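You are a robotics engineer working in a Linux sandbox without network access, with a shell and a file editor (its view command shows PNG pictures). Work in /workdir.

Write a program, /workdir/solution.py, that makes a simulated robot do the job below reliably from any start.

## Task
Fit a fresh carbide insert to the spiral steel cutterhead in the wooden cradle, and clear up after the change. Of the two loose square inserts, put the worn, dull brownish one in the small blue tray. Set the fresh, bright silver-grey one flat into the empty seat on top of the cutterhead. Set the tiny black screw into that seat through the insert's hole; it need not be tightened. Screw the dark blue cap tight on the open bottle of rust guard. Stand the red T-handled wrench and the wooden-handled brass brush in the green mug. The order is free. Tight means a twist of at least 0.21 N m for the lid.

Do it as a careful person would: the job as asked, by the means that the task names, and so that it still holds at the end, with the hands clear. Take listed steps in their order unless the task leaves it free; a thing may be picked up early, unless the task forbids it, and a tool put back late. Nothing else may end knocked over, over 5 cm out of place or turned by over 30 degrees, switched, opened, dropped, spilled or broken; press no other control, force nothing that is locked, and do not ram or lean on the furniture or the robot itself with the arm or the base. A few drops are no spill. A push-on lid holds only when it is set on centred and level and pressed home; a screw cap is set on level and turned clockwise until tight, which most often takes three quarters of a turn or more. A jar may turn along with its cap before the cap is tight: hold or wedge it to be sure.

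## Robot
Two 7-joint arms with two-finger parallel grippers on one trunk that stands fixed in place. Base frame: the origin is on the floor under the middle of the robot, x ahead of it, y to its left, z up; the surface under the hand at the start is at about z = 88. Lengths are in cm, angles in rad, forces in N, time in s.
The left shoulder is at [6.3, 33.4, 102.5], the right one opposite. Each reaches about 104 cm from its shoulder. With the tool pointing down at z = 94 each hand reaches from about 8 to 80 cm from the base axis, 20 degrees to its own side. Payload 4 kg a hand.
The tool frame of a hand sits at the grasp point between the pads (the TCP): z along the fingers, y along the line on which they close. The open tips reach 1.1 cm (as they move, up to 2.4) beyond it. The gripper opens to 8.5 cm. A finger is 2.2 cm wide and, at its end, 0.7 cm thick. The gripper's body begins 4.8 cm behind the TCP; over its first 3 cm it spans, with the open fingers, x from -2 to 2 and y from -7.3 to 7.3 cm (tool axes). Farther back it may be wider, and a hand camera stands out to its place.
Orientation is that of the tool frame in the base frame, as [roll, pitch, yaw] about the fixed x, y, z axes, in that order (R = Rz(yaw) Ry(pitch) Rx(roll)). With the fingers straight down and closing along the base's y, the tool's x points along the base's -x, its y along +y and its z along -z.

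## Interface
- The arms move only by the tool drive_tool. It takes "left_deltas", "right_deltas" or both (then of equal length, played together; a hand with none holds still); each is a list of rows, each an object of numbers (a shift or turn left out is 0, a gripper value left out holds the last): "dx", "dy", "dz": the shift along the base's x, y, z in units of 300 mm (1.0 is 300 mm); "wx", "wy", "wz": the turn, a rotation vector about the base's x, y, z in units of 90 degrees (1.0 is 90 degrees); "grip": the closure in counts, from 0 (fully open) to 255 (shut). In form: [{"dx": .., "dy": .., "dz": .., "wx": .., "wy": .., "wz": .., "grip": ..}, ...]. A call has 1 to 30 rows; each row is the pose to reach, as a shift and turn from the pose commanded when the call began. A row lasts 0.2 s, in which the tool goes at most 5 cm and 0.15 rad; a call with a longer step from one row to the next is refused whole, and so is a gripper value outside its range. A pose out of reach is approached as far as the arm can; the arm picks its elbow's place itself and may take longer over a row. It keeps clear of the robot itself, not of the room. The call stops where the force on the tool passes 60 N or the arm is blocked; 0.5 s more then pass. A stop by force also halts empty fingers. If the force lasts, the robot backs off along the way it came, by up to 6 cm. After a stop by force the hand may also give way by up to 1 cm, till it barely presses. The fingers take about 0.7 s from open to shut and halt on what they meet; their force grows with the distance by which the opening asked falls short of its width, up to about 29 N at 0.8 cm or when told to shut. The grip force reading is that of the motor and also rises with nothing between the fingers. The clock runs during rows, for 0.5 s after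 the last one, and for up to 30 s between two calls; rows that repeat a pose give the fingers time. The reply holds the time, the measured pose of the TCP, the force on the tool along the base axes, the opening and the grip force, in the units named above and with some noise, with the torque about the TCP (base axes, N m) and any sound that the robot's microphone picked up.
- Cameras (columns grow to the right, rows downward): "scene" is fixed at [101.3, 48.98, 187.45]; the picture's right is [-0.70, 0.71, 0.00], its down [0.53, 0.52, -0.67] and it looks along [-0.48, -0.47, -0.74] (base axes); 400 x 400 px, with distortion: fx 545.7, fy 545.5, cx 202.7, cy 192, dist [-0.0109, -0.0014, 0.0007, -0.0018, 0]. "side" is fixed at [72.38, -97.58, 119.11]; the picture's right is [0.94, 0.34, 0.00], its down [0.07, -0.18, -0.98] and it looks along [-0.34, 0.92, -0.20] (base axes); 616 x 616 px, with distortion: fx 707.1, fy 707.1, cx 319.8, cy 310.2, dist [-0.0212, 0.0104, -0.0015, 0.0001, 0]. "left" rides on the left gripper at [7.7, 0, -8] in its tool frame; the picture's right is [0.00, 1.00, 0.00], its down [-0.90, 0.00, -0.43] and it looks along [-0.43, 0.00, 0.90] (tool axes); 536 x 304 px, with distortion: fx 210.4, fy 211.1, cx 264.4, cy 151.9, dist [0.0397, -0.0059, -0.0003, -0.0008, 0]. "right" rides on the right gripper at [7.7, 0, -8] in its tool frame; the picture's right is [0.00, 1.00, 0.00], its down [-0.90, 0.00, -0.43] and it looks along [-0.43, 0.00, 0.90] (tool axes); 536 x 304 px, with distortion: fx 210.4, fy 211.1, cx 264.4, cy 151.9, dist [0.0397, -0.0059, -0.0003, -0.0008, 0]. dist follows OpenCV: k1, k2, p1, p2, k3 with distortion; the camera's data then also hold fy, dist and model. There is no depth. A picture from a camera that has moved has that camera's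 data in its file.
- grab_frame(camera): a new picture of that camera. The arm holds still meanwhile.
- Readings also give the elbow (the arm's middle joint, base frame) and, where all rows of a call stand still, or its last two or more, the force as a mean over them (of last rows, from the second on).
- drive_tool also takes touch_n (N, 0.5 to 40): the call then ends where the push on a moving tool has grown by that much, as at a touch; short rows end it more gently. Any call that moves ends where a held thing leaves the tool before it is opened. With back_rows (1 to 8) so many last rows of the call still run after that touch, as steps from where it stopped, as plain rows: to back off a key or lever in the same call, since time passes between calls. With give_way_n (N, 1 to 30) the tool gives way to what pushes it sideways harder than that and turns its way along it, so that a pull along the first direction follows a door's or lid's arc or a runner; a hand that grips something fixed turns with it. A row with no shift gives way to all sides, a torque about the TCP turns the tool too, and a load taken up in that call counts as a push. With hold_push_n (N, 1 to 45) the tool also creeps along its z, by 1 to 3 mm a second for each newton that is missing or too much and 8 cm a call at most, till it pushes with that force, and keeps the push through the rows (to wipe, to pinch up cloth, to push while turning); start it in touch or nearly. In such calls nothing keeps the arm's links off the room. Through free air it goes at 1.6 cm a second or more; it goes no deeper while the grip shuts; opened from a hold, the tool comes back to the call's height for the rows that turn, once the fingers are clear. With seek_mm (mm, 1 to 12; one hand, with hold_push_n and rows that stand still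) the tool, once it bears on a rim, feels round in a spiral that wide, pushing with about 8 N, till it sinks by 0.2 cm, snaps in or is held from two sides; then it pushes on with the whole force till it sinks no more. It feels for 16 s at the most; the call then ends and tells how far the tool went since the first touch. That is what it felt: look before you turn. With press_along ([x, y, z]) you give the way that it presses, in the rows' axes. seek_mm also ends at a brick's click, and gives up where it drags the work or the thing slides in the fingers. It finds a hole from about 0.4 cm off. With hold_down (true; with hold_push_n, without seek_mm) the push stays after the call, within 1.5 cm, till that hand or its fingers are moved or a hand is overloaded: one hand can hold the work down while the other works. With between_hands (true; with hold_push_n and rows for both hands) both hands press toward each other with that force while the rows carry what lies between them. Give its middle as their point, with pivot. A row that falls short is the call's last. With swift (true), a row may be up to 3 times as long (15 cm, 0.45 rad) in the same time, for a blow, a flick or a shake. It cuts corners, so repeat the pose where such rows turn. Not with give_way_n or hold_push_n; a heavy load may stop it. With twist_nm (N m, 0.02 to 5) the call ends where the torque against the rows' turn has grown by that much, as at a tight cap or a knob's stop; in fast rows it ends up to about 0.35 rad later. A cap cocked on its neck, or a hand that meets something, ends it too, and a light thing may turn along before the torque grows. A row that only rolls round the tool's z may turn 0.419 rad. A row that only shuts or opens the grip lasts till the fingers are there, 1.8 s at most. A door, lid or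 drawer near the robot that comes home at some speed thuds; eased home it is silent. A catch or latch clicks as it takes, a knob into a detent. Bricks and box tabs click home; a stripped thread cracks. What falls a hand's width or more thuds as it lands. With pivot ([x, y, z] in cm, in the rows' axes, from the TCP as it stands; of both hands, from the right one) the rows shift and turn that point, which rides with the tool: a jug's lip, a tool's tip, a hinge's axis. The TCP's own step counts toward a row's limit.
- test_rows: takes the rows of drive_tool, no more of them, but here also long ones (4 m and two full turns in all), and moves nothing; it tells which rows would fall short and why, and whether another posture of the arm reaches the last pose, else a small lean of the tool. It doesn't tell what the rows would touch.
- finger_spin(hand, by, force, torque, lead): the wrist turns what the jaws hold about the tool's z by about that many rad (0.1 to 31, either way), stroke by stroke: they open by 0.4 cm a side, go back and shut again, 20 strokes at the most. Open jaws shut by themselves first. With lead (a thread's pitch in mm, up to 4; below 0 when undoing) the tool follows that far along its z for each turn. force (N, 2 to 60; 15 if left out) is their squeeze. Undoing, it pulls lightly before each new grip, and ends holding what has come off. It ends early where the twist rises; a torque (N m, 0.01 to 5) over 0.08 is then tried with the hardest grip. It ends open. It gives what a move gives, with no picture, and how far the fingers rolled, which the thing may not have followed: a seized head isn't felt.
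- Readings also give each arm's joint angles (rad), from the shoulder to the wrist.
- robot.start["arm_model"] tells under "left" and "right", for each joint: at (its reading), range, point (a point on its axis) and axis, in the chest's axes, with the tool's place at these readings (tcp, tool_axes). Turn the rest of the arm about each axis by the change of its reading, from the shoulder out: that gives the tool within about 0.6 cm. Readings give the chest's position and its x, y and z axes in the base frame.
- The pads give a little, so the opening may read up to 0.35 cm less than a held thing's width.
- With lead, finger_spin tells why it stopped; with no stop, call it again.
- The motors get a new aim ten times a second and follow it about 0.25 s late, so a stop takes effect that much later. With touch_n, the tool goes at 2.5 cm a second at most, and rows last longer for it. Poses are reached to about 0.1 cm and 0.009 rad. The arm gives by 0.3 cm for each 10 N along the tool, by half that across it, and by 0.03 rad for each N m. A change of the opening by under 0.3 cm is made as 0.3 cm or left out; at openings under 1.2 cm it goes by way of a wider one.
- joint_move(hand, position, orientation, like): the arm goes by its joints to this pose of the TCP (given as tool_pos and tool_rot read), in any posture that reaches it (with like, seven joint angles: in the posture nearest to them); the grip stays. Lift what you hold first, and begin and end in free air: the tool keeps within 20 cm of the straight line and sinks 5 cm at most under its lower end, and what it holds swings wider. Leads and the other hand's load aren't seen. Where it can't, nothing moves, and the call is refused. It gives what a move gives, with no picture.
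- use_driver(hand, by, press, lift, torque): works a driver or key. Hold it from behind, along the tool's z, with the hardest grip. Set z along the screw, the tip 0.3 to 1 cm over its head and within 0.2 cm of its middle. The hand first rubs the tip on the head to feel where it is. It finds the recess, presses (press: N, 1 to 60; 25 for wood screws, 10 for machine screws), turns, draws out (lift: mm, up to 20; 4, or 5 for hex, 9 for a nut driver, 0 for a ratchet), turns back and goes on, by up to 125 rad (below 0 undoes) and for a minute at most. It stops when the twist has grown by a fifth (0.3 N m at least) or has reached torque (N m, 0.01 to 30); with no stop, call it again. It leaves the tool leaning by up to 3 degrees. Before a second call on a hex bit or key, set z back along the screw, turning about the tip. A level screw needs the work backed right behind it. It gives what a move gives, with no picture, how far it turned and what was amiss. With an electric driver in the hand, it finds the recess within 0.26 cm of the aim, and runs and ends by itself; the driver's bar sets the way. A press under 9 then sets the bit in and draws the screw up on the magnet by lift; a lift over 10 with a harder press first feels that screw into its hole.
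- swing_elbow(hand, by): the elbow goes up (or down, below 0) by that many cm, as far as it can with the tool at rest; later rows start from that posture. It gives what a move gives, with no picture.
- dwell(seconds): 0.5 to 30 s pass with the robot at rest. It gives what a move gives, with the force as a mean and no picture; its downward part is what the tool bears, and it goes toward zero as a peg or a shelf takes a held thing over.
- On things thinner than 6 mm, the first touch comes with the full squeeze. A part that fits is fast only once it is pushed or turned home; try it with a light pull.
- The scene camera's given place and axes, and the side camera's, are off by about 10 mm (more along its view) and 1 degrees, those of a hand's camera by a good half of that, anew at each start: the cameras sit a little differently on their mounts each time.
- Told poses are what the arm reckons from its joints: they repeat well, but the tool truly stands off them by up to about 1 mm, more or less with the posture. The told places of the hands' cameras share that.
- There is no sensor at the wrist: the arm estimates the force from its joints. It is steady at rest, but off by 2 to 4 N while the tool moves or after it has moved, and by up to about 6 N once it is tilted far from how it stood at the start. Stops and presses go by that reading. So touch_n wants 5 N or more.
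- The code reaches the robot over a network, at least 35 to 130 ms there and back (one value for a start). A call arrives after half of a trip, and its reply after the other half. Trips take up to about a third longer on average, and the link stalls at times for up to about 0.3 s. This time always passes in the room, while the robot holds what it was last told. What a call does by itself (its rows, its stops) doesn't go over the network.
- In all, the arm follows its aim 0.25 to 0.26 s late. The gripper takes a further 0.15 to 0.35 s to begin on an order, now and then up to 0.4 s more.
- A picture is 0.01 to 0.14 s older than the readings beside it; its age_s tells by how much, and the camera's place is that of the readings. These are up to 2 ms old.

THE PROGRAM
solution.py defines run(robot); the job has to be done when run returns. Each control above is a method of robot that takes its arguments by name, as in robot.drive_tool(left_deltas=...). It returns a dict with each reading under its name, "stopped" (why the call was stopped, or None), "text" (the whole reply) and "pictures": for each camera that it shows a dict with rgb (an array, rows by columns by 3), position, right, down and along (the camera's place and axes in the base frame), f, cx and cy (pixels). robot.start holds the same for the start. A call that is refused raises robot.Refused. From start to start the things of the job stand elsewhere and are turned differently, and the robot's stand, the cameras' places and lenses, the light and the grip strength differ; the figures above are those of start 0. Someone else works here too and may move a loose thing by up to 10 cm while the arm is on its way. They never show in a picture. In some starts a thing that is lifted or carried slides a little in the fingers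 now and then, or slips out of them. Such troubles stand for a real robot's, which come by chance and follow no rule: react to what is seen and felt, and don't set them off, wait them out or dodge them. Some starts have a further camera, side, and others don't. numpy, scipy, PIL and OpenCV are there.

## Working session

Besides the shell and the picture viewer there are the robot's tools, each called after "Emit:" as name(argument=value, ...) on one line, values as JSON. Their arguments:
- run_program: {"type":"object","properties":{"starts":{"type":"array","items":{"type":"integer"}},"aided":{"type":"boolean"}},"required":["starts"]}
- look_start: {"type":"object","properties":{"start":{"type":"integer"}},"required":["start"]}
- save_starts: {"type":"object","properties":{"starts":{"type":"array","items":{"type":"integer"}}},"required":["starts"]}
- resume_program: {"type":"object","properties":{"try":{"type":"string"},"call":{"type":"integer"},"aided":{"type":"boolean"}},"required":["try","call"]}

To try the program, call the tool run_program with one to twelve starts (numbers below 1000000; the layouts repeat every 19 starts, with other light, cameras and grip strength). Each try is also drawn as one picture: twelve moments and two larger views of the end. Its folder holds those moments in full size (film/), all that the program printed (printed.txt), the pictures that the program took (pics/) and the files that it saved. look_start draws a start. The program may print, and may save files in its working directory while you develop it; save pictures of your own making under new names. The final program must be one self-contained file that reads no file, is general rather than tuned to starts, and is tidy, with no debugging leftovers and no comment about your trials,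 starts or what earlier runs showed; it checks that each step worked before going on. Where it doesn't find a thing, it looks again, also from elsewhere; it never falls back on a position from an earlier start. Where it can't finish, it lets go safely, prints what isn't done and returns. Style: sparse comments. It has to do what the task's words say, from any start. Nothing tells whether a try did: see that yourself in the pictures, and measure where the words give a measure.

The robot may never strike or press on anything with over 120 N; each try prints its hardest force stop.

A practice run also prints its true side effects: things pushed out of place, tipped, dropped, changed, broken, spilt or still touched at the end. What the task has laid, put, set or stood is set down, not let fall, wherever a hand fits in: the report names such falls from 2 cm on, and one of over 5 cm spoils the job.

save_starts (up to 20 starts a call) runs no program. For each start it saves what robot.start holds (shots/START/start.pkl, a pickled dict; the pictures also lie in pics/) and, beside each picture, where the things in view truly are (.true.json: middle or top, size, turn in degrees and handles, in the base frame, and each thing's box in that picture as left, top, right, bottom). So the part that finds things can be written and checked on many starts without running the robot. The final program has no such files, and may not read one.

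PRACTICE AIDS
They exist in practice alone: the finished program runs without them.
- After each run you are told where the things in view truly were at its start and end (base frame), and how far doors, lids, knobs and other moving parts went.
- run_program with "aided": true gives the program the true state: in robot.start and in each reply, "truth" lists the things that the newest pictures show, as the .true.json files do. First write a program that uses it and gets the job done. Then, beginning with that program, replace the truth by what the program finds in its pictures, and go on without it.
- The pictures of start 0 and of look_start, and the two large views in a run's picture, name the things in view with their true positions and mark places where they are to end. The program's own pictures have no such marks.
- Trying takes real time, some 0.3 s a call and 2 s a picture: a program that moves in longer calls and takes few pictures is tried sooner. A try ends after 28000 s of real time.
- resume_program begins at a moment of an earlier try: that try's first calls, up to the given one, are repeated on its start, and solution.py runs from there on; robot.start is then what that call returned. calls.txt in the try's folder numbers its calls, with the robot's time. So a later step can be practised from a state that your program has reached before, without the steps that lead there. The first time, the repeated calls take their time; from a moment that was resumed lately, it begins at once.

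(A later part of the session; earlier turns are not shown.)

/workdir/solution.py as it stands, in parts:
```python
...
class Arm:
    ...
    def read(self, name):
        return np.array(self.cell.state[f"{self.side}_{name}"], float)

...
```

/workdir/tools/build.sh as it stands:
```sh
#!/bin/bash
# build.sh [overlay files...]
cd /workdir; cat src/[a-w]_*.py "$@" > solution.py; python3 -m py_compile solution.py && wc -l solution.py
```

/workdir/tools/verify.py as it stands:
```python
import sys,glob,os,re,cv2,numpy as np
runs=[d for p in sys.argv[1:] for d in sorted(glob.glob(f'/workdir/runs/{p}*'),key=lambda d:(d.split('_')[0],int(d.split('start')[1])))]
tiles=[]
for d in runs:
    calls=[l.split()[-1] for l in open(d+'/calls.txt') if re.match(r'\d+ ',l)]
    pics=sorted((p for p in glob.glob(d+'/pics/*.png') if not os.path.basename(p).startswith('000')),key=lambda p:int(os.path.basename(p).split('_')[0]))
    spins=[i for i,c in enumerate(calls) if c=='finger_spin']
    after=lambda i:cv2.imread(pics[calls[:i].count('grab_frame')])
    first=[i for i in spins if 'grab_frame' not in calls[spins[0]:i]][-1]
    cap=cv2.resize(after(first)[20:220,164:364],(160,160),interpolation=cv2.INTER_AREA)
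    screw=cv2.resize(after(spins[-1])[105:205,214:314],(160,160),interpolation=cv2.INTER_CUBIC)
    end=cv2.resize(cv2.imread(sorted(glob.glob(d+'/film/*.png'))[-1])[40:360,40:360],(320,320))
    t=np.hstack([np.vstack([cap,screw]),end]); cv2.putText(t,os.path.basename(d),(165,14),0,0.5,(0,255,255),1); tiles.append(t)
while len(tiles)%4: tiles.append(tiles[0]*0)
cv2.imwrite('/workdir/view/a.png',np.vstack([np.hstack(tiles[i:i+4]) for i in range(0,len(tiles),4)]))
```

```bash
cd /workdir && tools/build.sh && awk 'length>120{print FILENAME": "FNR}' solution.py; python3 -m pyflakes solution.py 2>&1 | head; python3 - <<'EOF'
import ast,re,collections
src=open('/workdir/solution.py').read()
t=ast.parse(src)
defs=set()
for n in ast.walk(t):
    if isinstance(n,(ast.FunctionDef,ast.ClassDef)): defs.add(n.name)
for n in t.body:
    if isinstance(n,ast.Assign):
        for x in ast.walk(n.targets[0]):
            if isinstance(x,ast.Name): defs.add(x.id)
    if isinstance(n,(ast.Import,ast.ImportFrom)):
        for a in n.names: defs.add(a.asname or a.name)
c=collections.Counter(re.findall(r'[A-Za-z_]\w*',src))
print('unused',[d for d in defs if c[d]<2])
# unused locals / args
for f in ast.walk(t):
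    if isinstance(f,ast.FunctionDef):
        st={x.id for x in ast.walk(f) if isinstance(x,ast.Name) and isinstance(x.ctx,ast.Store)}|{a.arg for a in f.args.args}
        ld={x.id for x in ast.walk(f) if isinstance(x,ast.Name) and isinstance(x.ctx,ast.Load)}
        u=st-ld-{'_','self'}
        if u: print(f.name,u)
print(re.findall(r'.*(?:open\(|truth|pickle|imwrite|print\().*',src))
EOF
grep -n "#" solution.py
```

```text
1851 solution.py
python3.13: No module named pyflakes
unused ['run']
['                print(trouble)', '                print(trouble)', '    print(f"not done: {\', \'.join(left)}" if left else "all done")']
302:# A long tool's frame sits at the end that goes into the mug, with x along it.
310:# The ways in which it can rest on the bench: the height and the roll of that frame.
312:# The screw's frame sits on top of its head, with z along it; these are its height and pitch as it rests.
972:        # From afar a hint will do, since a close look comes before any grip.
983:                    # The views of two arms may disagree by more than its fine outline allows.
1611:                # With its bevelled sides it feels narrower when it lies upside down.
```

Emit:
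run_program(starts=[1001,1002,1003,1004,1005,1006,1007,1008,1009,1010,1011,1012])

```text
start 1001: the program ran to its end; ended at 507 s after 239 calls; force stops 0; side effects: none; picture: runs/066_start1001/film.png
truly, at the start (base frame, cm): worn carbide insert middle [31.6, -6.3, 88.1], turned 89.0 degrees; insert tray middle [71.2, -30.9, 88.8], turned -45.0 degrees; carbide insert middle [29.1, -11.7, 88.1], turned 82.0 degrees; top insert seat top [52.9, 7.0, 95.2], turned -108.0 degrees; insert screw middle [41.4, 11.0, 88.4], turned -79.0 degrees; rust guard bottle middle [27.0, -35.4, 96.1], turned -160.0 degrees; star wrench middle [83.0, -13.6, 88.9], turned 180.0 degrees; brass brush middle [61.1, 6.9, 88.9], turned -87.0 degrees; helical cutterhead middle [52.9, 8.0, 92.3], turned -90.0 degrees; mug middle [35.0, 29.0, 92.7], turned 17.0 degrees; lid middle [30.0, -25.0, 88.8], turned -90.0 degrees; cutterhead cradle middle [52.9, 7.0, 90.3], turned -90.0 degrees; polishing block middle [53.4, -26.0, 89.6], turned -5.0 degrees; waterstone middle [52.4, 36.0, 89.8], turned -90.0 degrees; bench dog middle [68.4, 11.9, 89.1], turned -10.0 degrees; walnut panel middle [55.9, -39.0, 88.9], turned -90.0 degrees
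truly, at the end (base frame, cm): worn carbide insert middle [71.2, -30.8, 88.5], turned 90.0 degrees; insert tray middle [71.2, -30.9, 88.8], turned -45.0 degrees; carbide insert middle [53.0, 7.0, 95.4], turned 160.0 degrees; top insert seat top [52.9, 7.0, 95.2], turned -108.0 degrees; rust guard bottle middle [26.9, -35.4, 96.1], turned -161.0 degrees; star wrench middle [32.6, 28.5, 94.3], turned 179.0 degrees; mug top [33.3, 28.5, 88.7], turned 17.0 degrees; brass brush middle [34.9, 28.7, 98.7], turned -3.0 degrees; lid middle [26.9, -35.4, 103.8], turned 0.0 degrees; beech blank middle [32.4, -63.0, 90.0], turned -85.0 degrees; wax tin lid middle [45.4, -65.0, 91.6], turned -90.0 degrees; wax tin middle [45.4, -65.0, 89.9], turned -90.0 degrees; sanding block middle [53.4, -55.0, 89.5], turned -5.0 degrees; mug middle [35.0, 29.0, 92.7], turned 17.0 degrees; beeswax puck middle [56.4, -67.0, 89.1], turned -90.0 degrees; wooden mallet middle [44.4, -81.0, 91.0], turned 2.0 degrees
all done

start 1002: the program ran to its end; ended at 533 s after 242 calls; force stops 0; side effects: none; picture: runs/066_start1002/film.png
truly, at the start (base frame, cm): worn carbide insert middle [33.8, -7.9, 88.1], turned 175.0 degrees; insert tray middle [50.5, -13.9, 88.8], turned -169.0 degrees; carbide insert middle [35.0, -37.5, 88.1], turned 43.0 degrees; top insert seat top [52.9, 7.0, 95.2], turned -108.0 degrees; insert screw middle [31.8, -8.9, 88.4], turned -147.0 degrees; rust guard bottle middle [36.3, -48.8, 96.1], turned -80.0 degrees; star wrench middle [70.7, -23.6, 88.9], turned 22.0 degrees; mug top [36.8, 25.6, 88.7], turned -172.0 degrees; brass brush middle [61.1, 6.9, 88.9], turned -87.0 degrees; helical cutterhead middle [52.9, 8.0, 92.3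], turned -90.0 degrees; cutterhead cradle middle [52.9, 7.0, 90.3], turned -90.0 degrees; lid middle [30.0, -25.0, 88.8], turned -90.0 degrees; polishing block middle [53.4, -26.0, 89.6], turned -5.0 degrees; mug middle [35.0, 25.3, 92.7], turned -172.0 degrees; bench dog middle [68.4, 11.9, 89.1], turned -10.0 degrees; bench dog middle [69.2, -4.1, 89.1], turned 5.0 degrees
truly, at the end (base frame, cm): worn carbide insert middle [50.5, -13.9, 88.5], turned 101.0 degrees; insert tray middle [50.5, -13.9, 88.8], turned -169.0 degrees; carbide insert middle [52.9, 7.0, 95.4], turned -109.0 degrees; top insert seat top [52.9, 7.0, 95.2], turned -108.0 degrees; insert screw middle [52.9, 7.0, 95.5], turned -121.0 degrees; rust guard bottle middle [36.4, -48.8, 96.1], turned -80.0 degrees; star wrench middle [36.7, 26.0, 94.3], turned 92.0 degrees; mug top [36.8, 25.6, 88.7], turned -172.0 degrees; brass brush middle [36.5, 24.2, 98.7], turned 22.0 degrees; lid middle [36.4, -48.8, 103.9], turned -134.0 degrees; beech blank middle [32.4, -63.0, 90.0], turned -85.0 degrees; wax tin lid middle [45.4, -65.0, 91.6], turned -90.0 degrees; wax tin middle [45.4, -65.0, 89.9], turned -90.0 degrees; pine board middle [41.5, 74.0, 89.4], turned -90.0 degrees; sanding block middle [53.4, -55.0, 89.5], turned -5.0 degrees; low-angle block plane middle [58.4, 63.5, 90.6], turned -86.0 degrees
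all done

start 1003: the program ran to its end; ended at 525 s after 237 calls; force stops 0; side effects: none; picture: runs/066_start1003/film.png
truly, at the start (base frame, cm): worn carbide insert middle [44.0, 1.8, 88.1], turned 38.0 degrees; insert tray middle [31.3, -8.2, 88.8], turned 159.0 degrees; carbide insert middle [41.7, 3.5, 88.1], turned 45.0 degrees; top insert seat top [52.9, 12.0, 95.2], turned -108.0 degrees; insert screw middle [40.4, -10.0, 88.4], turned 128.0 degrees; rust guard bottle middle [39.4, -42.6, 96.1], turned -51.0 degrees; star wrench middle [69.3, -19.4, 88.9], turned 65.0 degrees; mug top [38.8, 43.9, 88.7], turned 127.0 degrees; brass brush middle [61.1, 11.9, 88.9], turned -87.0 degrees; polishing block middle [53.4, -21.0, 89.6], turned -5.0 degrees; lid middle [30.0, -20.0, 88.8], turned -90.0 degrees; helical cutterhead middle [52.9, 13.0, 92.3], turned -90.0 degrees; walnut panel middle [55.9, -34.0, 88.9], turned -90.0 degrees; cutterhead cradle middle [52.9, 12.0, 90.3], turned -90.0 degrees; sanding block middle [53.4, -50.0, 89.5], turned -5.0 degrees; mug middle [37.7, 45.3, 92.7], turned 127.0 degrees
truly, at the end (base frame, cm): worn carbide insert middle [31.2, -8.1, 88.5], turned -66.0 degrees; insert tray middle [31.3, -8.2, 88.8], turned 159.0 degrees; carbide insert middle [52.9, 12.0, 95.4], turned 72.0 degrees; top insert seat top [52.9, 12.0, 95.2], turned -108.0 degrees; insert screw middle [52.9, 12.0, 95.5], turned 26.0 degrees; rust guard bottle middle [39.4, -42.6, 96.1], turned -53.0 degrees; star wrench middle [38.0, 44.0, 94.3], turned -167.0 degrees; brass brush middle [41.1, 43.7, 98.7], turned 179.0 degrees; lid middle [39.4, -42.6, 103.8], turned -1.0 degrees; beech blank middle [32.4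, -58.0, 90.0], turned -85.0 degrees; mug middle [37.7, 45.3, 92.7], turned 127.0 degrees; wax tin lid middle [45.4, -60.0, 91.6], turned -90.0 degrees; wax tin middle [45.4, -60.0, 89.9], turned -90.0 degrees; pine board middle [41.4, 79.0, 89.4], turned -90.0 degrees; sanding block middle [53.4, -50.0, 89.5], turned -5.0 degrees; wooden mallet middle [44.4, -76.0, 91.0], turned 2.0 degrees
all done

start 1004: the program ran to its end; ended at 472 s after 207 calls; force stops 0; side effects: none; picture: runs/066_start1004/film.png
truly, at the start (base frame, cm): worn carbide insert middle [26.6, -7.3, 88.1], turned -178.0 degrees; insert tray middle [43.6, -12.1, 88.8], turned 94.0 degrees; carbide insert middle [35.0, -19.6, 88.1], turned 84.0 degrees; top insert seat top [52.9, 7.0, 95.2], turned -108.0 degrees; insert screw middle [44.0, -1.4, 88.4], turned -109.0 degrees; rust guard bottle middle [25.0, -40.1, 96.1], turned 8.0 degrees; star wrench middle [64.2, -18.6, 88.9], turned -163.0 degrees; mug top [32.5, 25.1, 88.7], turned 33.0 degrees; brass brush middle [61.1, 6.9, 88.9], turned -87.0 degrees; helical cutterhead middle [52.9, 8.0, 92.3], turned -90.0 degrees; cutterhead cradle middle [52.9, 7.0, 90.3], turned -90.0 degrees; lid middle [30.0, -25.0, 88.8], turned -90.0 degrees; mug middle [34.0, 26.1, 92.7], turned 33.0 degrees; bench dog middle [68.4, 11.9, 89.1], turned -10.0 degrees; bench dog middle [69.2, -4.1, 89.1], turned 5.0 degrees; polishing block middle [53.4, -26.0, 89.6], turned -5.0 degrees
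truly, at the end (base frame, cm): worn carbide insert middle [43.7, -12.1, 88.5], turned 4.0 degrees; insert tray middle [43.6, -12.1, 88.8], turned 94.0 degrees; carbide insert middle [53.0, 6.9, 95.4], turned 163.0 degrees; top insert seat top [53.0, 7.0, 95.2], turned -108.0 degrees; insert screw middle [53.0, 7.0, 95.5], turned -31.0 degrees; rust guard bottle middle [25.0, -40.2, 96.1], turned 9.0 degrees; star wrench middle [31.7, 25.0, 94.5], turned 179.0 degrees; mug top [32.5, 25.1, 88.7], turned 33.0 degrees; brass brush middle [33.9, 25.2, 98.7], turned -24.0 degrees; lid middle [25.0, -40.2, 103.8], turned 0.0 degrees; beech blank middle [32.4, -63.0, 90.0], turned -85.0 degrees; wax tin lid middle [45.4, -65.0, 91.6], turned -90.0 degrees; wax tin middle [45.4, -65.0, 89.9], turned -90.0 degrees; pine board middle [41.5, 74.0, 89.4], turned -90.0 degrees; sanding block middle [53.4, -55.0, 89.5], turned -5.0 degrees; low-angle block plane middle [58.4, 63.5, 90.6], turned -86.0 degrees
truly, parts that move: walnut peg slides from 0 (shut) to 20 (open) mm: 0 at the start, 0 to 0 on the way, 0 at the end
all done

start 1005: the program ran to its end; ended at 573 s after 261 calls; force stops 0; side effects: none; picture: runs/066_start1005/film.png
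truly, at the start (base frame, cm): worn carbide insert middle [39.5, 3.2, 88.1], turned 137.0 degrees; insert tray middle [48.6, -11.0, 88.8], turned 66.0 degrees; carbide insert middle [52.3, -31.6, 88.1], turned -131.0 degrees; top insert seat top [57.9, 12.0, 95.2], turned -108.0 degrees; insert screw middle [29.6, 13.8, 88.4], turned -162.0 degrees; rust guard bottle middle [39.6, -33.2, 96.1], turned -13.0 degrees; star wrench middle [78.6, -17.7, 88.9], turned 146.0 degrees; mug top [32.1, 26.1, 88.7], turned 99.0 degrees; brass brush middle [66.1, 11.9, 88.9], turned -87.0 degrees; mug middle [31.8, 27.9, 92.7], turned 99.0 degrees; helical cutterhead middle [57.9, 13.0, 92.3], turned -90.0 degrees; lid middle [35.0, -20.0, 88.8], turned -90.0 degrees; cutterhead cradle middle [57.9, 12.0, 90.3], turned -90.0 degrees; polishing block middle [58.4, -21.0, 89.6], turned -5.0 degrees
truly, at the end (base frame, cm): worn carbide insert middle [48.5, -11.0, 88.5], turned -115.0 degrees; insert tray middle [48.6, -11.0, 88.8], turned 66.0 degrees; carbide insert middle [57.9, 12.0, 95.4], turned 163.0 degrees; top insert seat top [57.9, 12.0, 95.2], turned -108.0 degrees; insert screw middle [57.9, 12.0, 95.5], turned 86.0 degrees; rust guard bottle middle [39.5, -33.2, 96.1], turned -14.0 degrees; star wrench middle [32.5, 26.1, 94.3], turned -30.0 degrees; mug top [32.1, 26.1, 88.7], turned 99.0 degrees; brass brush middle [31.1, 27.7, 98.7], turned 7.0 degrees; lid middle [39.5, -33.2, 103.9], turned -134.0 degrees; beech blank middle [37.4, -58.0, 90.0], turned -85.0 degrees; wax tin lid middle [50.4, -60.0, 91.6], turned -90.0 degrees; wax tin middle [50.4, -60.0, 89.9], turned -90.0 degrees; pine board middle [46.5, 79.0, 89.4], turned -90.0 degrees; mug middle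 [31.8, 27.9, 92.7], turned 99.0 degrees; sanding block middle [58.4, -50.0, 89.5], turned -5.0 degrees
all done

start 1006: the program ran to its end; ended at 548 s after 247 calls; force stops 0; side effects: none; picture: runs/066_start1006/film.png
truly, at the start (base frame, cm): worn carbide insert middle [47.2, -24.6, 88.1], turned -91.0 degrees; insert tray middle [39.7, -7.9, 88.8], turned 86.0 degrees; carbide insert middle [27.6, -11.9, 88.1], turned 82.0 degrees; top insert seat top [52.9, 12.0, 95.2], turned -108.0 degrees; insert screw middle [25.4, 20.3, 88.4], turned 74.0 degrees; rust guard bottle middle [48.5, -8.8, 96.1], turned 70.0 degrees; star wrench middle [66.5, -15.2, 88.9], turned 85.0 degrees; mug top [33.7, 16.1, 88.7], turned -3.0 degrees; brass brush middle [61.1, 11.9, 88.9], turned -87.0 degrees; mug middle [35.5, 16.0, 92.7], turned -3.0 degrees; helical cutterhead middle [52.9, 13.0, 92.3], turned -90.0 degrees; lid middle [30.0, -20.0, 88.8], turned -90.0 degrees; cutterhead cradle middle [52.9, 12.0, 90.3], turned -90.0 degrees; polishing block middle [53.4, -21.0, 89.6], turned -5.0 degrees; waterstone middle [52.4, 41.0, 89.8], turned -90.0 degrees; bench dog middle [68.4, 16.9, 89.1], turned -10.0 degrees
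truly, at the end (base frame, cm): worn carbide insert middle [39.7, -7.9, 88.5], turned 41.0 degrees; insert tray middle [39.7, -7.9, 88.8], turned 86.0 degrees; carbide insert middle [52.9, 12.0, 95.4], turned 162.0 degrees; top insert seat top [52.9, 12.0, 95.2], turned -108.0 degrees; insert screw middle [52.9, 12.0, 95.5], turned -143.0 degrees; rust guard bottle middle [48.4, -8.8, 96.1], turned 69.0 degrees; star wrench middle [32.9, 16.5, 94.3], turned 163.0 degrees; mug top [33.7, 16.1, 88.7], turned -3.0 degrees; brass brush middle [33.9, 15.9, 98.6], turned -2.0 degrees; beech blank middle [32.4, -58.0, 90.0], turned -85.0 degrees; wax tin lid middle [45.4, -60.0, 91.6], turned -90.0 degrees; wax tin middle [45.4, -60.0, 89.9], turned -90.0 degrees; pine board middle [41.5, 79.0, 89.4], turned -90.0 degrees; sanding block middle [53.4, -50.0, 89.5], turned -5.0 degrees; wooden mallet middle [44.4, -76.0, 91.0], turned 2.0 degrees; waterstone middle [52.4, 41.0, 89.8], turned -90.0 degrees
all done

start 1007: the program ran to its end; ended at 469 s after 210 calls; force stops 0; side effects: none; picture: runs/066_start1007/film.png
truly, at the start (base frame, cm): worn carbide insert middle [44.7, -28.6, 88.1], turned 27.0 degrees; insert tray middle [50.5, -13.4, 88.8], turned -170.0 degrees; carbide insert middle [44.2, -38.1, 88.1], turned 96.0 degrees; top insert seat top [52.9, 7.0, 95.2], turned -108.0 degrees; insert screw middle [46.1, -19.1, 88.4], turned 156.0 degrees; rust guard bottle middle [35.7, -49.0, 96.1], turned 50.0 degrees; star wrench middle [65.6, -16.4, 88.9], turned -129.0 degrees; mug top [33.8, 3.9, 88.7], turned 60.0 degrees; brass brush middle [61.1, 6.9, 88.9], turned -87.0 degrees; helical cutterhead middle [52.9, 8.0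, 92.3], turned -90.0 degrees; mug middle [34.7, 5.5, 92.7], turned 60.0 degrees; cutterhead cradle middle [52.9, 7.0, 90.3], turned -90.0 degrees; lid middle [30.0, -25.0, 88.8], turned -90.0 degrees; bench dog middle [68.4, 11.9, 89.1], turned -10.0 degrees; bench dog middle [69.2, -4.1, 89.1], turned 5.0 degrees; polishing block middle [53.4, -26.0, 89.6], turned -5.0 degrees
truly, at the end (base frame, cm): worn carbide insert middle [50.5, -13.8, 88.5], turned 100.0 degrees; insert tray middle [50.5, -13.4, 88.8], turned -170.0 degrees; carbide insert middle [52.9, 7.0, 95.4], turned 162.0 degrees; top insert seat top [52.9, 7.0, 95.2], turned -108.0 degrees; insert screw middle [52.9, 7.0, 95.5], turned 162.0 degrees; rust guard bottle middle [35.6, -48.9, 96.1], turned 46.0 degrees; star wrench middle [33.1, 4.1, 94.3], turned -150.0 degrees; mug top [33.8, 3.9, 88.7], turned 60.0 degrees; brass brush middle [34.9, 4.7, 98.7], turned -34.0 degrees; lid middle [35.6, -48.9, 103.9], turned 43.0 degrees; beech blank middle [32.4, -63.0, 90.0], turned -85.0 degrees; wax tin lid middle [45.4, -65.0, 91.6], turned -90.0 degrees; wax tin middle [45.4, -65.0, 89.9], turned -90.0 degrees; pine board middle [41.5, 74.0, 89.4], turned -90.0 degrees; sanding block middle [53.4, -55.0, 89.5], turned -5.0 degrees; low-angle block plane middle [58.4, 63.5, 90.6], turned -86.0 degrees
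all done

start 1008: the program ran to its end; ended at 458 s after 214 calls; force stops 0; side effects: none; picture: runs/066_start1008/film.png
truly, at the start (base frame, cm): worn carbide insert middle [28.7, -27.8, 88.1], turned 154.0 degrees; insert tray middle [34.5, -3.0, 88.8], turned 115.0 degrees; carbide insert middle [29.6, -10.8, 88.1], turned 68.0 degrees; top insert seat top [52.9, 12.0, 95.2], turned -108.0 degrees; insert screw middle [28.8, 25.2, 88.4], turned -129.0 degrees; rust guard bottle middle [44.6, -24.7, 96.1], turned -12.0 degrees; star wrench middle [80.0, -13.2, 88.9], turned -78.0 degrees; mug top [38.2, 44.1, 88.7], turned 47.0 degrees; brass brush middle [61.1, 11.9, 88.9], turned -87.0 degrees; lid middle [30.0, -20.0, 88.8], turned -90.0 degrees; polishing block middle [53.4, -21.0, 89.6], turned -5.0 degrees; walnut panel middle [55.9, -34.0, 88.9], turned -90.0 degrees; helical cutterhead middle [52.9, 13.0, 92.3], turned -90.0 degrees; cutterhead cradle middle [52.9, 12.0, 90.3], turned -90.0 degrees; sanding block middle [53.4, -50.0, 89.5], turned -5.0 degrees; mug middle [39.4, 45.4, 92.7], turned 47.0 degrees
truly, at the end (base frame, cm): worn carbide insert middle [34.6, -3.1, 88.5], turned 25.0 degrees; insert tray middle [34.5, -3.0, 88.8], turned 115.0 degrees; carbide insert middle [53.0, 12.0, 95.4], turned 162.0 degrees; top insert seat top [52.9, 12.0, 95.2], turned -108.0 degrees; insert screw middle [52.9, 12.0, 95.5], turned 97.0 degrees; rust guard bottle middle [44.6, -24.8, 96.1], turned -13.0 degrees; star wrench middle [39.0, 44.0, 94.3], turned 0.0 degrees; mug top [38.2, 44.1, 88.7], turned 47.0 degrees; brass brush middle [35.9, 43.9, 98.6], turned 41.0 degrees; beech blank middle [32.4, -58.0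, 90.0], turned -85.0 degrees; mug middle [39.4, 45.4, 92.7], turned 47.0 degrees; wax tin lid middle [45.4, -60.0, 91.6], turned -90.0 degrees; wax tin middle [45.4, -60.0, 89.9], turned -90.0 degrees; lid middle [44.6, -24.8, 103.9], turned 136.0 degrees; sanding block middle [53.4, -50.0, 89.5], turned -5.0 degrees; wooden mallet middle [44.4, -76.0, 91.0], turned 2.0 degrees
all done

start 1009: the program ran to its end; ended at 515 s after 243 calls; force stops 0; side effects: none; picture: runs/066_start1009/film.png
truly, at the start (base frame, cm): worn carbide insert middle [31.0, 19.6, 88.1], turned 140.0 degrees; insert tray middle [52.1, -3.2, 88.8], turned 179.0 degrees; carbide insert middle [39.9, -11.5, 88.1], turned 64.0 degrees; top insert seat top [52.9, 22.0, 95.2], turned -108.0 degrees; insert screw middle [50.4, 2.4, 88.4], turned 20.0 degrees; rust guard bottle middle [26.3, -17.6, 96.1], turned -30.0 degrees; star wrench middle [78.1, -0.1, 88.9], turned 164.0 degrees; mug top [32.8, 12.2, 88.7], turned -179.0 degrees; brass brush middle [61.1, 21.9, 88.9], turned -87.0 degrees; helical cutterhead middle [52.9, 23.0, 92.3], turned -90.0 degrees; mug middle [31.0, 12.2, 92.7], turned -179.0 degrees; cutterhead cradle middle [52.9, 22.0, 90.3], turned -90.0 degrees; lid middle [30.0, -10.0, 88.8], turned -90.0 degrees; polishing block middle [53.4, -11.0, 89.6], turned -5.0 degrees; bench dog middle [68.4, 26.9, 89.1], turned -10.0 degrees; walnut panel middle [55.9, -24.0, 88.9], turned -90.0 degrees
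truly, at the end (base frame, cm): worn carbide insert middle [52.1, -3.1, 88.5], turned 134.0 degrees; insert tray middle [52.1, -3.2, 88.8], turned 179.0 degrees; carbide insert middle [52.9, 22.0, 95.4], turned -108.0 degrees; top insert seat top [52.9, 22.0, 95.2], turned -108.0 degrees; insert screw middle [52.9, 22.0, 95.5], turned -166.0 degrees; rust guard bottle middle [26.2, -17.6, 96.1], turned -31.0 degrees; star wrench middle [32.0, 12.7, 94.3], turned 150.0 degrees; mug top [32.8, 12.2, 88.7], turned -179.0 degrees; brass brush middle [33.9, 11.3, 98.7], turned 115.0 degrees; beech blank middle [32.4, -48.0, 90.0], turned -85.0 degrees; wax tin lid middle [45.4, -50.0, 91.6], turned -90.0 degrees; wax tin middle [45.4, -50.0, 89.9], turned -90.0 degrees; wooden mallet middle [44.4, -66.0, 91.0], turned 2.0 degrees; waterstone middle [52.4, 51.0, 89.8], turned -90.0 degrees; beeswax puck middle [56.4, -52.0, 89.1], turned -90.0 degrees; sanding block middle [53.4, -40.0, 89.5], turned -5.0 degrees
all done

start 1010: the program ran to its end; ended at 553 s after 237 calls; force stops 0; side effects: none; picture: runs/066_start1010/film.png
truly, at the start (base frame, cm): worn carbide insert middle [37.2, -33.9, 88.1], turned -165.0 degrees; insert tray middle [48.5, -15.0, 88.8], turned -1.0 degrees; carbide insert middle [46.1, -25.9, 88.1], turned 54.0 degrees; top insert seat top [52.9, 7.0, 95.2], turned -108.0 degrees; insert screw middle [44.0, 15.2, 88.4], turned 19.0 degrees; rust guard bottle middle [37.3, -47.3, 96.1], turned -96.0 degrees; star wrench middle [76.0, -16.7, 88.9], turned -111.0 degrees; mug top [34.3, 27.4, 88.7], turned -98.0 degrees; brass brush middle [61.1, 6.9, 88.9], turned -87.0 degrees; lid middle [30.0, -25.0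, 88.8], turned -90.0 degrees; polishing block middle [53.4, -26.0, 89.6], turned -5.0 degrees; walnut panel middle [55.9, -39.0, 88.9], turned -90.0 degrees; helical cutterhead middle [52.9, 8.0, 92.3], turned -90.0 degrees; cutterhead cradle middle [52.9, 7.0, 90.3], turned -90.0 degrees; mug middle [34.1, 25.6, 92.7], turned -98.0 degrees; sanding block middle [53.4, -55.0, 89.5], turned -5.0 degrees
truly, at the end (base frame, cm): worn carbide insert middle [48.6, -15.0, 88.5], turned 179.0 degrees; insert tray middle [48.5, -15.0, 88.8], turned 0.0 degrees; carbide insert middle [53.0, 6.9, 95.4], turned 162.0 degrees; top insert seat top [52.9, 7.0, 95.2], turned -108.0 degrees; insert screw middle [52.9, 7.0, 95.5], turned -19.0 degrees; rust guard bottle middle [37.4, -47.4, 96.1], turned -95.0 degrees; star wrench middle [33.6, 27.2, 94.4], turned 180.0 degrees; mug top [34.3, 27.4, 88.7], turned -98.0 degrees; brass brush middle [35.0, 27.2, 98.7], turned 15.0 degrees; lid middle [37.4, -47.4, 103.8], turned -134.0 degrees; beech blank middle [32.4, -63.0, 90.0], turned -85.0 degrees; wax tin lid middle [45.4, -65.0, 91.6], turned -90.0 degrees; wax tin middle [45.4, -65.0, 89.9], turned -90.0 degrees; sanding block middle [53.4, -55.0, 89.5], turned -5.0 degrees; mug middle [34.1, 25.6, 92.7], turned -98.0 degrees; beeswax puck middle [56.4, -67.0, 89.1], turned -90.0 degrees
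all done

start 1011: the program ran to its end; ended at 534 s after 252 calls; force stops 0; side effects: none; picture: runs/066_start1011/film.png
truly, at the start (base frame, cm): worn carbide insert middle [33.7, 5.4, 88.1], turned 66.0 degrees; insert tray middle [24.9, 3.7, 88.8], turned -116.0 degrees; carbide insert middle [40.5, -26.4, 88.1], turned -25.0 degrees; top insert seat top [47.9, 17.0, 95.2], turned -108.0 degrees; insert screw middle [32.3, 20.2, 88.4], turned 158.0 degrees; rust guard bottle middle [22.4, -30.3, 96.1], turned 144.0 degrees; star wrench middle [70.5, -6.0, 88.9], turned -12.0 degrees; mug top [30.0, 48.2, 88.7], turned 65.0 degrees; brass brush middle [56.1, 16.9, 88.9], turned -87.0 degrees; helical cutterhead middle [47.9, 18.0, 92.3], turned -90.0 degrees; cutterhead cradle middle [47.9, 17.0, 90.3], turned -90.0 degrees; lid middle [25.0, -15.0, 88.8], turned -90.0 degrees; polishing block middle [48.4, -16.0, 89.6], turned -5.0 degrees; bench dog middle [63.4, 21.9, 89.1], turned -10.0 degrees; bench dog middle [64.2, 5.9, 89.1], turned 5.0 degrees; waterstone middle [47.4, 46.0, 89.8], turned -90.0 degrees
truly, at the end (base frame, cm): worn carbide insert middle [25.0, 3.7, 88.5], turned -26.0 degrees; insert tray middle [24.9, 3.7, 88.8], turned -116.0 degrees; carbide insert middle [48.0, 17.0, 95.4], turned -18.0 degrees; top insert seat top [47.9, 17.0, 95.2], turned -108.0 degrees; insert screw middle [47.9, 17.0, 95.5], turned 32.0 degrees; rust guard bottle middle [22.4, -30.3, 96.1], turned 144.0 degrees; star wrench middle [30.7, 48.8, 94.3], turned 16.0 degrees; mug top [30.0, 48.2, 88.7], turned 65.0 degrees; brass brush middle [28.5, 48.6, 98.7], turned 58.0 degrees; mug middle [30.8, 49.8, 92.7], turned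 65.0 degrees; wax tin lid middle [40.4, -55.0, 91.6], turned -90.0 degrees; beech blank middle [27.4, -53.0, 90.0], turned -85.0 degrees; lid middle [22.4, -30.3, 103.8], turned 0.0 degrees; wax tin middle [40.4, -55.0, 89.9], turned -90.0 degrees; wooden mallet middle [39.4, -71.0, 91.0], turned 2.0 degrees; waterstone middle [47.4, 46.0, 89.8], turned -90.0 degrees
all done

start 1012: the program ran to its end; ended at 532 s after 263 calls; force stops 0; side effects: none; picture: runs/066_start1012/film.png
truly, at the start (base frame, cm): worn carbide insert middle [41.7, -23.2, 88.1], turned 82.0 degrees; insert tray middle [43.5, -13.9, 88.8], turned -86.0 degrees; carbide insert middle [58.0, -17.4, 88.1], turned 152.0 degrees; top insert seat top [52.9, 2.0, 95.2], turned -108.0 degrees; insert screw middle [34.3, -30.5, 88.4], turned 27.0 degrees; rust guard bottle middle [33.7, -40.1, 96.1], turned 55.0 degrees; star wrench middle [72.7, -23.3, 88.9], turned 159.0 degrees; mug top [28.2, 32.4, 88.7], turned -11.0 degrees; brass brush middle [61.1, 1.9, 88.9], turned -87.0 degrees; helical cutterhead middle [52.9, 3.0, 92.3], turned -90.0 degrees; cutterhead cradle middle [52.9, 2.0, 90.3], turned -90.0 degrees; lid middle [30.0, -30.0, 88.8], turned -90.0 degrees; bench dog middle [68.4, 6.9, 89.1], turned -10.0 degrees; polishing block middle [53.4, -31.0, 89.6], turned -5.0 degrees; bench dog middle [69.2, -9.1, 89.1], turned 5.0 degrees; waterstone middle [52.4, 31.0, 89.8], turned -90.0 degrees
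truly, at the end (base frame, cm): worn carbide insert middle [43.5, -14.0, 88.5], turned 94.0 degrees; insert tray middle [43.5, -13.9, 88.8], turned -86.0 degrees; carbide insert middle [52.9, 2.0, 95.4], turned 162.0 degrees; top insert seat top [52.9, 2.0, 95.2], turned -108.0 degrees; insert screw middle [52.9, 2.0, 95.5], turned 90.0 degrees; rust guard bottle middle [33.3, -40.0, 96.1], turned 59.0 degrees; star wrench middle [27.7, 32.1, 94.3], turned 177.0 degrees; mug top [28.2, 32.4, 88.7], turned -11.0 degrees; brass brush middle [28.7, 30.8, 98.6], turned 28.0 degrees; lid middle [33.3, -40.0, 103.9], turned 4.0 degrees; beech blank middle [32.4, -68.0, 90.0], turned -85.0 degrees; wax tin lid middle [45.4, -70.0, 91.6], turned -90.0 degrees; pine board middle [41.5, 69.0, 89.4], turned -90.0 degrees; wax tin middle [45.4, -70.0, 89.9], turned -90.0 degrees; mug middle [30.0, 32.1, 92.7], turned -11.0 degrees; sanding block middle [53.4, -60.0, 89.5], turned -5.0 degrees
the worn slipped out
all done
```

```bash
cd /workdir && cp solution.py solution_final_candidate.py.txt && cd tools && PYTHONPATH=. python3 verify.py 066 && echo ok
```

```text
Traceback (most recent call last):
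  File "/workdir/tools/verify.py", line 1, in <module>
    import sys,glob,os,re,cv2,numpy as np
ModuleNotFoundError: No module named 'cv2'
```

View /workdir/view/a.png

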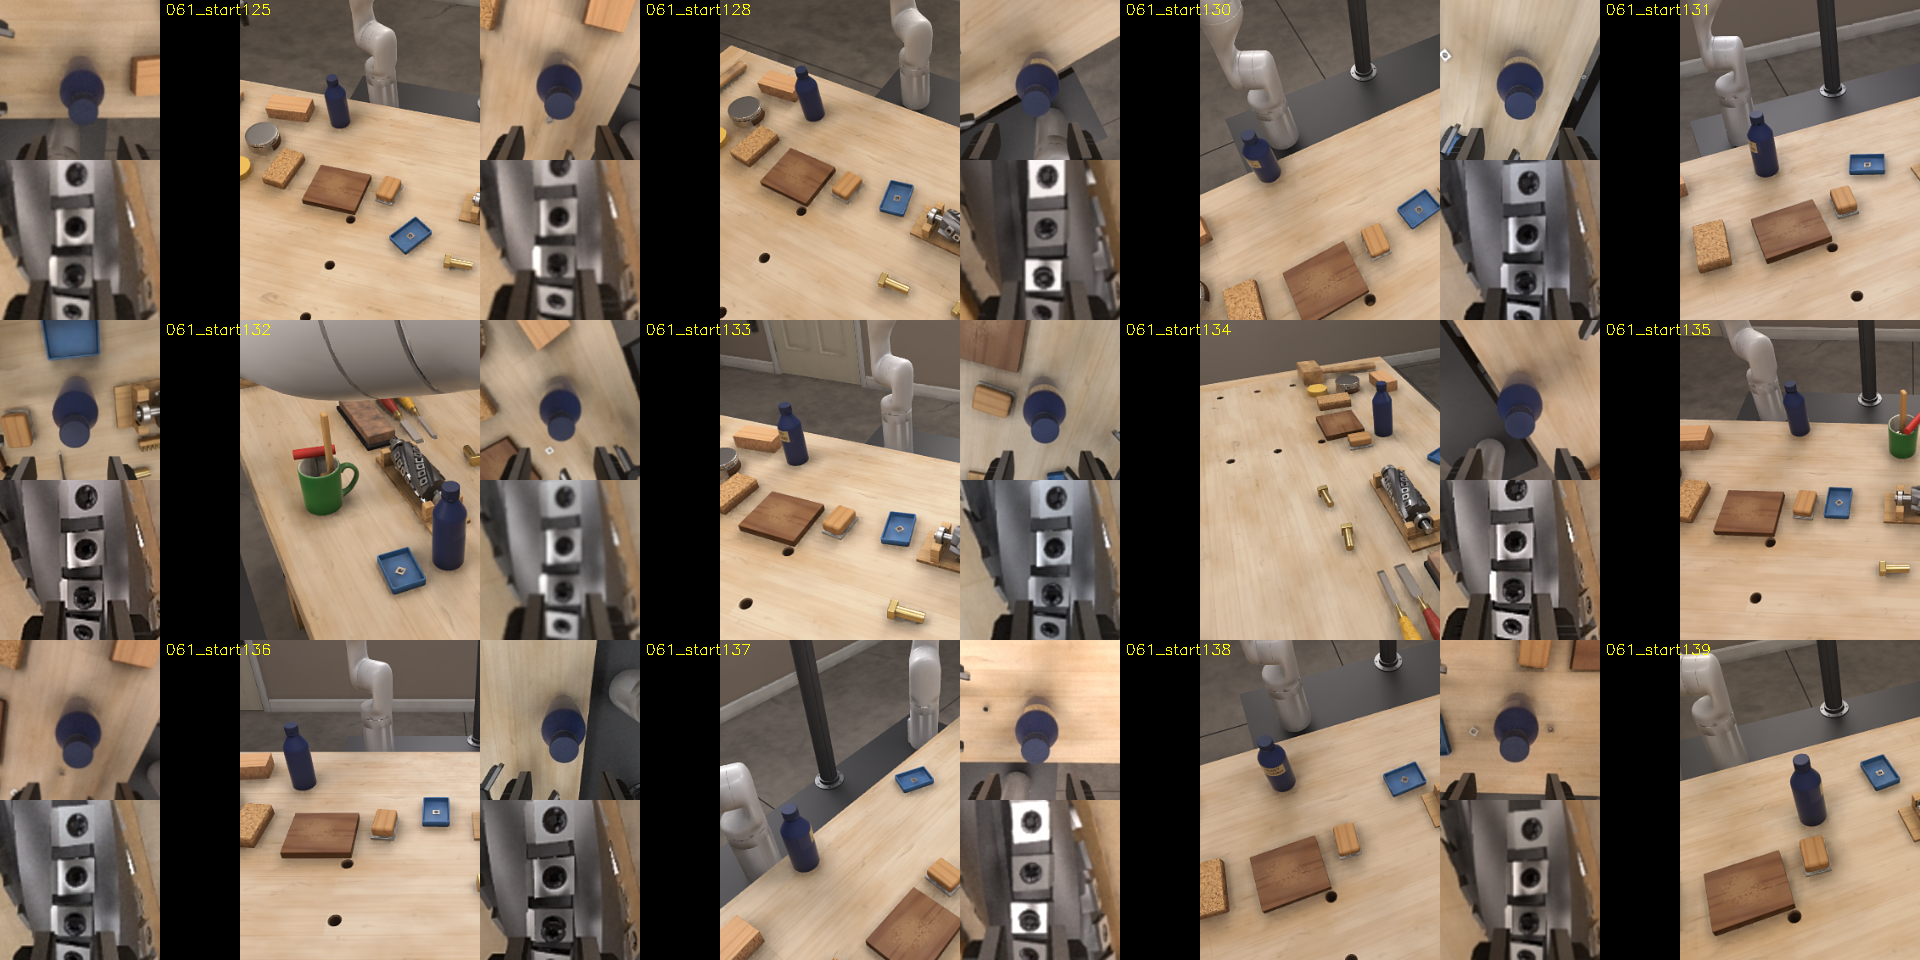

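```bash
cd /workdir && mv solution_final_candidate.py.txt old/ && sed -i 's/\[40:360,40:360\],(320,320))/,(320,320),interpolation=cv2.INTER_AREA)/' tools/verify.py && python3 tools/verify.py 066 && echo ok; ls runs/066_start1001 runs/066_start1001/film; head -30 runs/066_start1001/calls.txt
```

```text
ok
runs/066_start1001:
calls.txt
film
film.png
pics
printed.txt
solution.py

runs/066_start1001/film:
00_0s.png
01_26s.png
02_52s.png
03_94s.png
04_119s.png
05_162s.png
06_206s.png
07_243s.png
08_305s.png
09_365s.png
10_452s.png
11_507s.png
1 1.3 s drive_tool
2 9.6 s joint_move
3 10.6 s drive_tool
4 18.4 s joint_move
5 20.5 s drive_tool
6 21.2 s drive_tool
7 25.8 s drive_tool
8 25.9 s grab_frame
9 28.2 s drive_tool
10 28.3 s grab_frame
11 30.7 s drive_tool
12 30.7 s grab_frame
13 32.3 s drive_tool
14 34.6 s drive_tool
15 34.6 s grab_frame
16 37.0 s drive_tool
17 37.1 s grab_frame
18 39.5 s drive_tool
19 39.5 s grab_frame
20 44.2 s drive_tool
21 44.9 s drive_tool
22 49.5 s drive_tool
23 49.5 s grab_frame
24 52.5 s drive_tool
25 52.5 s grab_frame
26 55.7 s drive_tool
27 55.7 s grab_frame
28 57.1 s drive_tool
29 59.4 s drive_tool
30 59.5 s grab_frame
```

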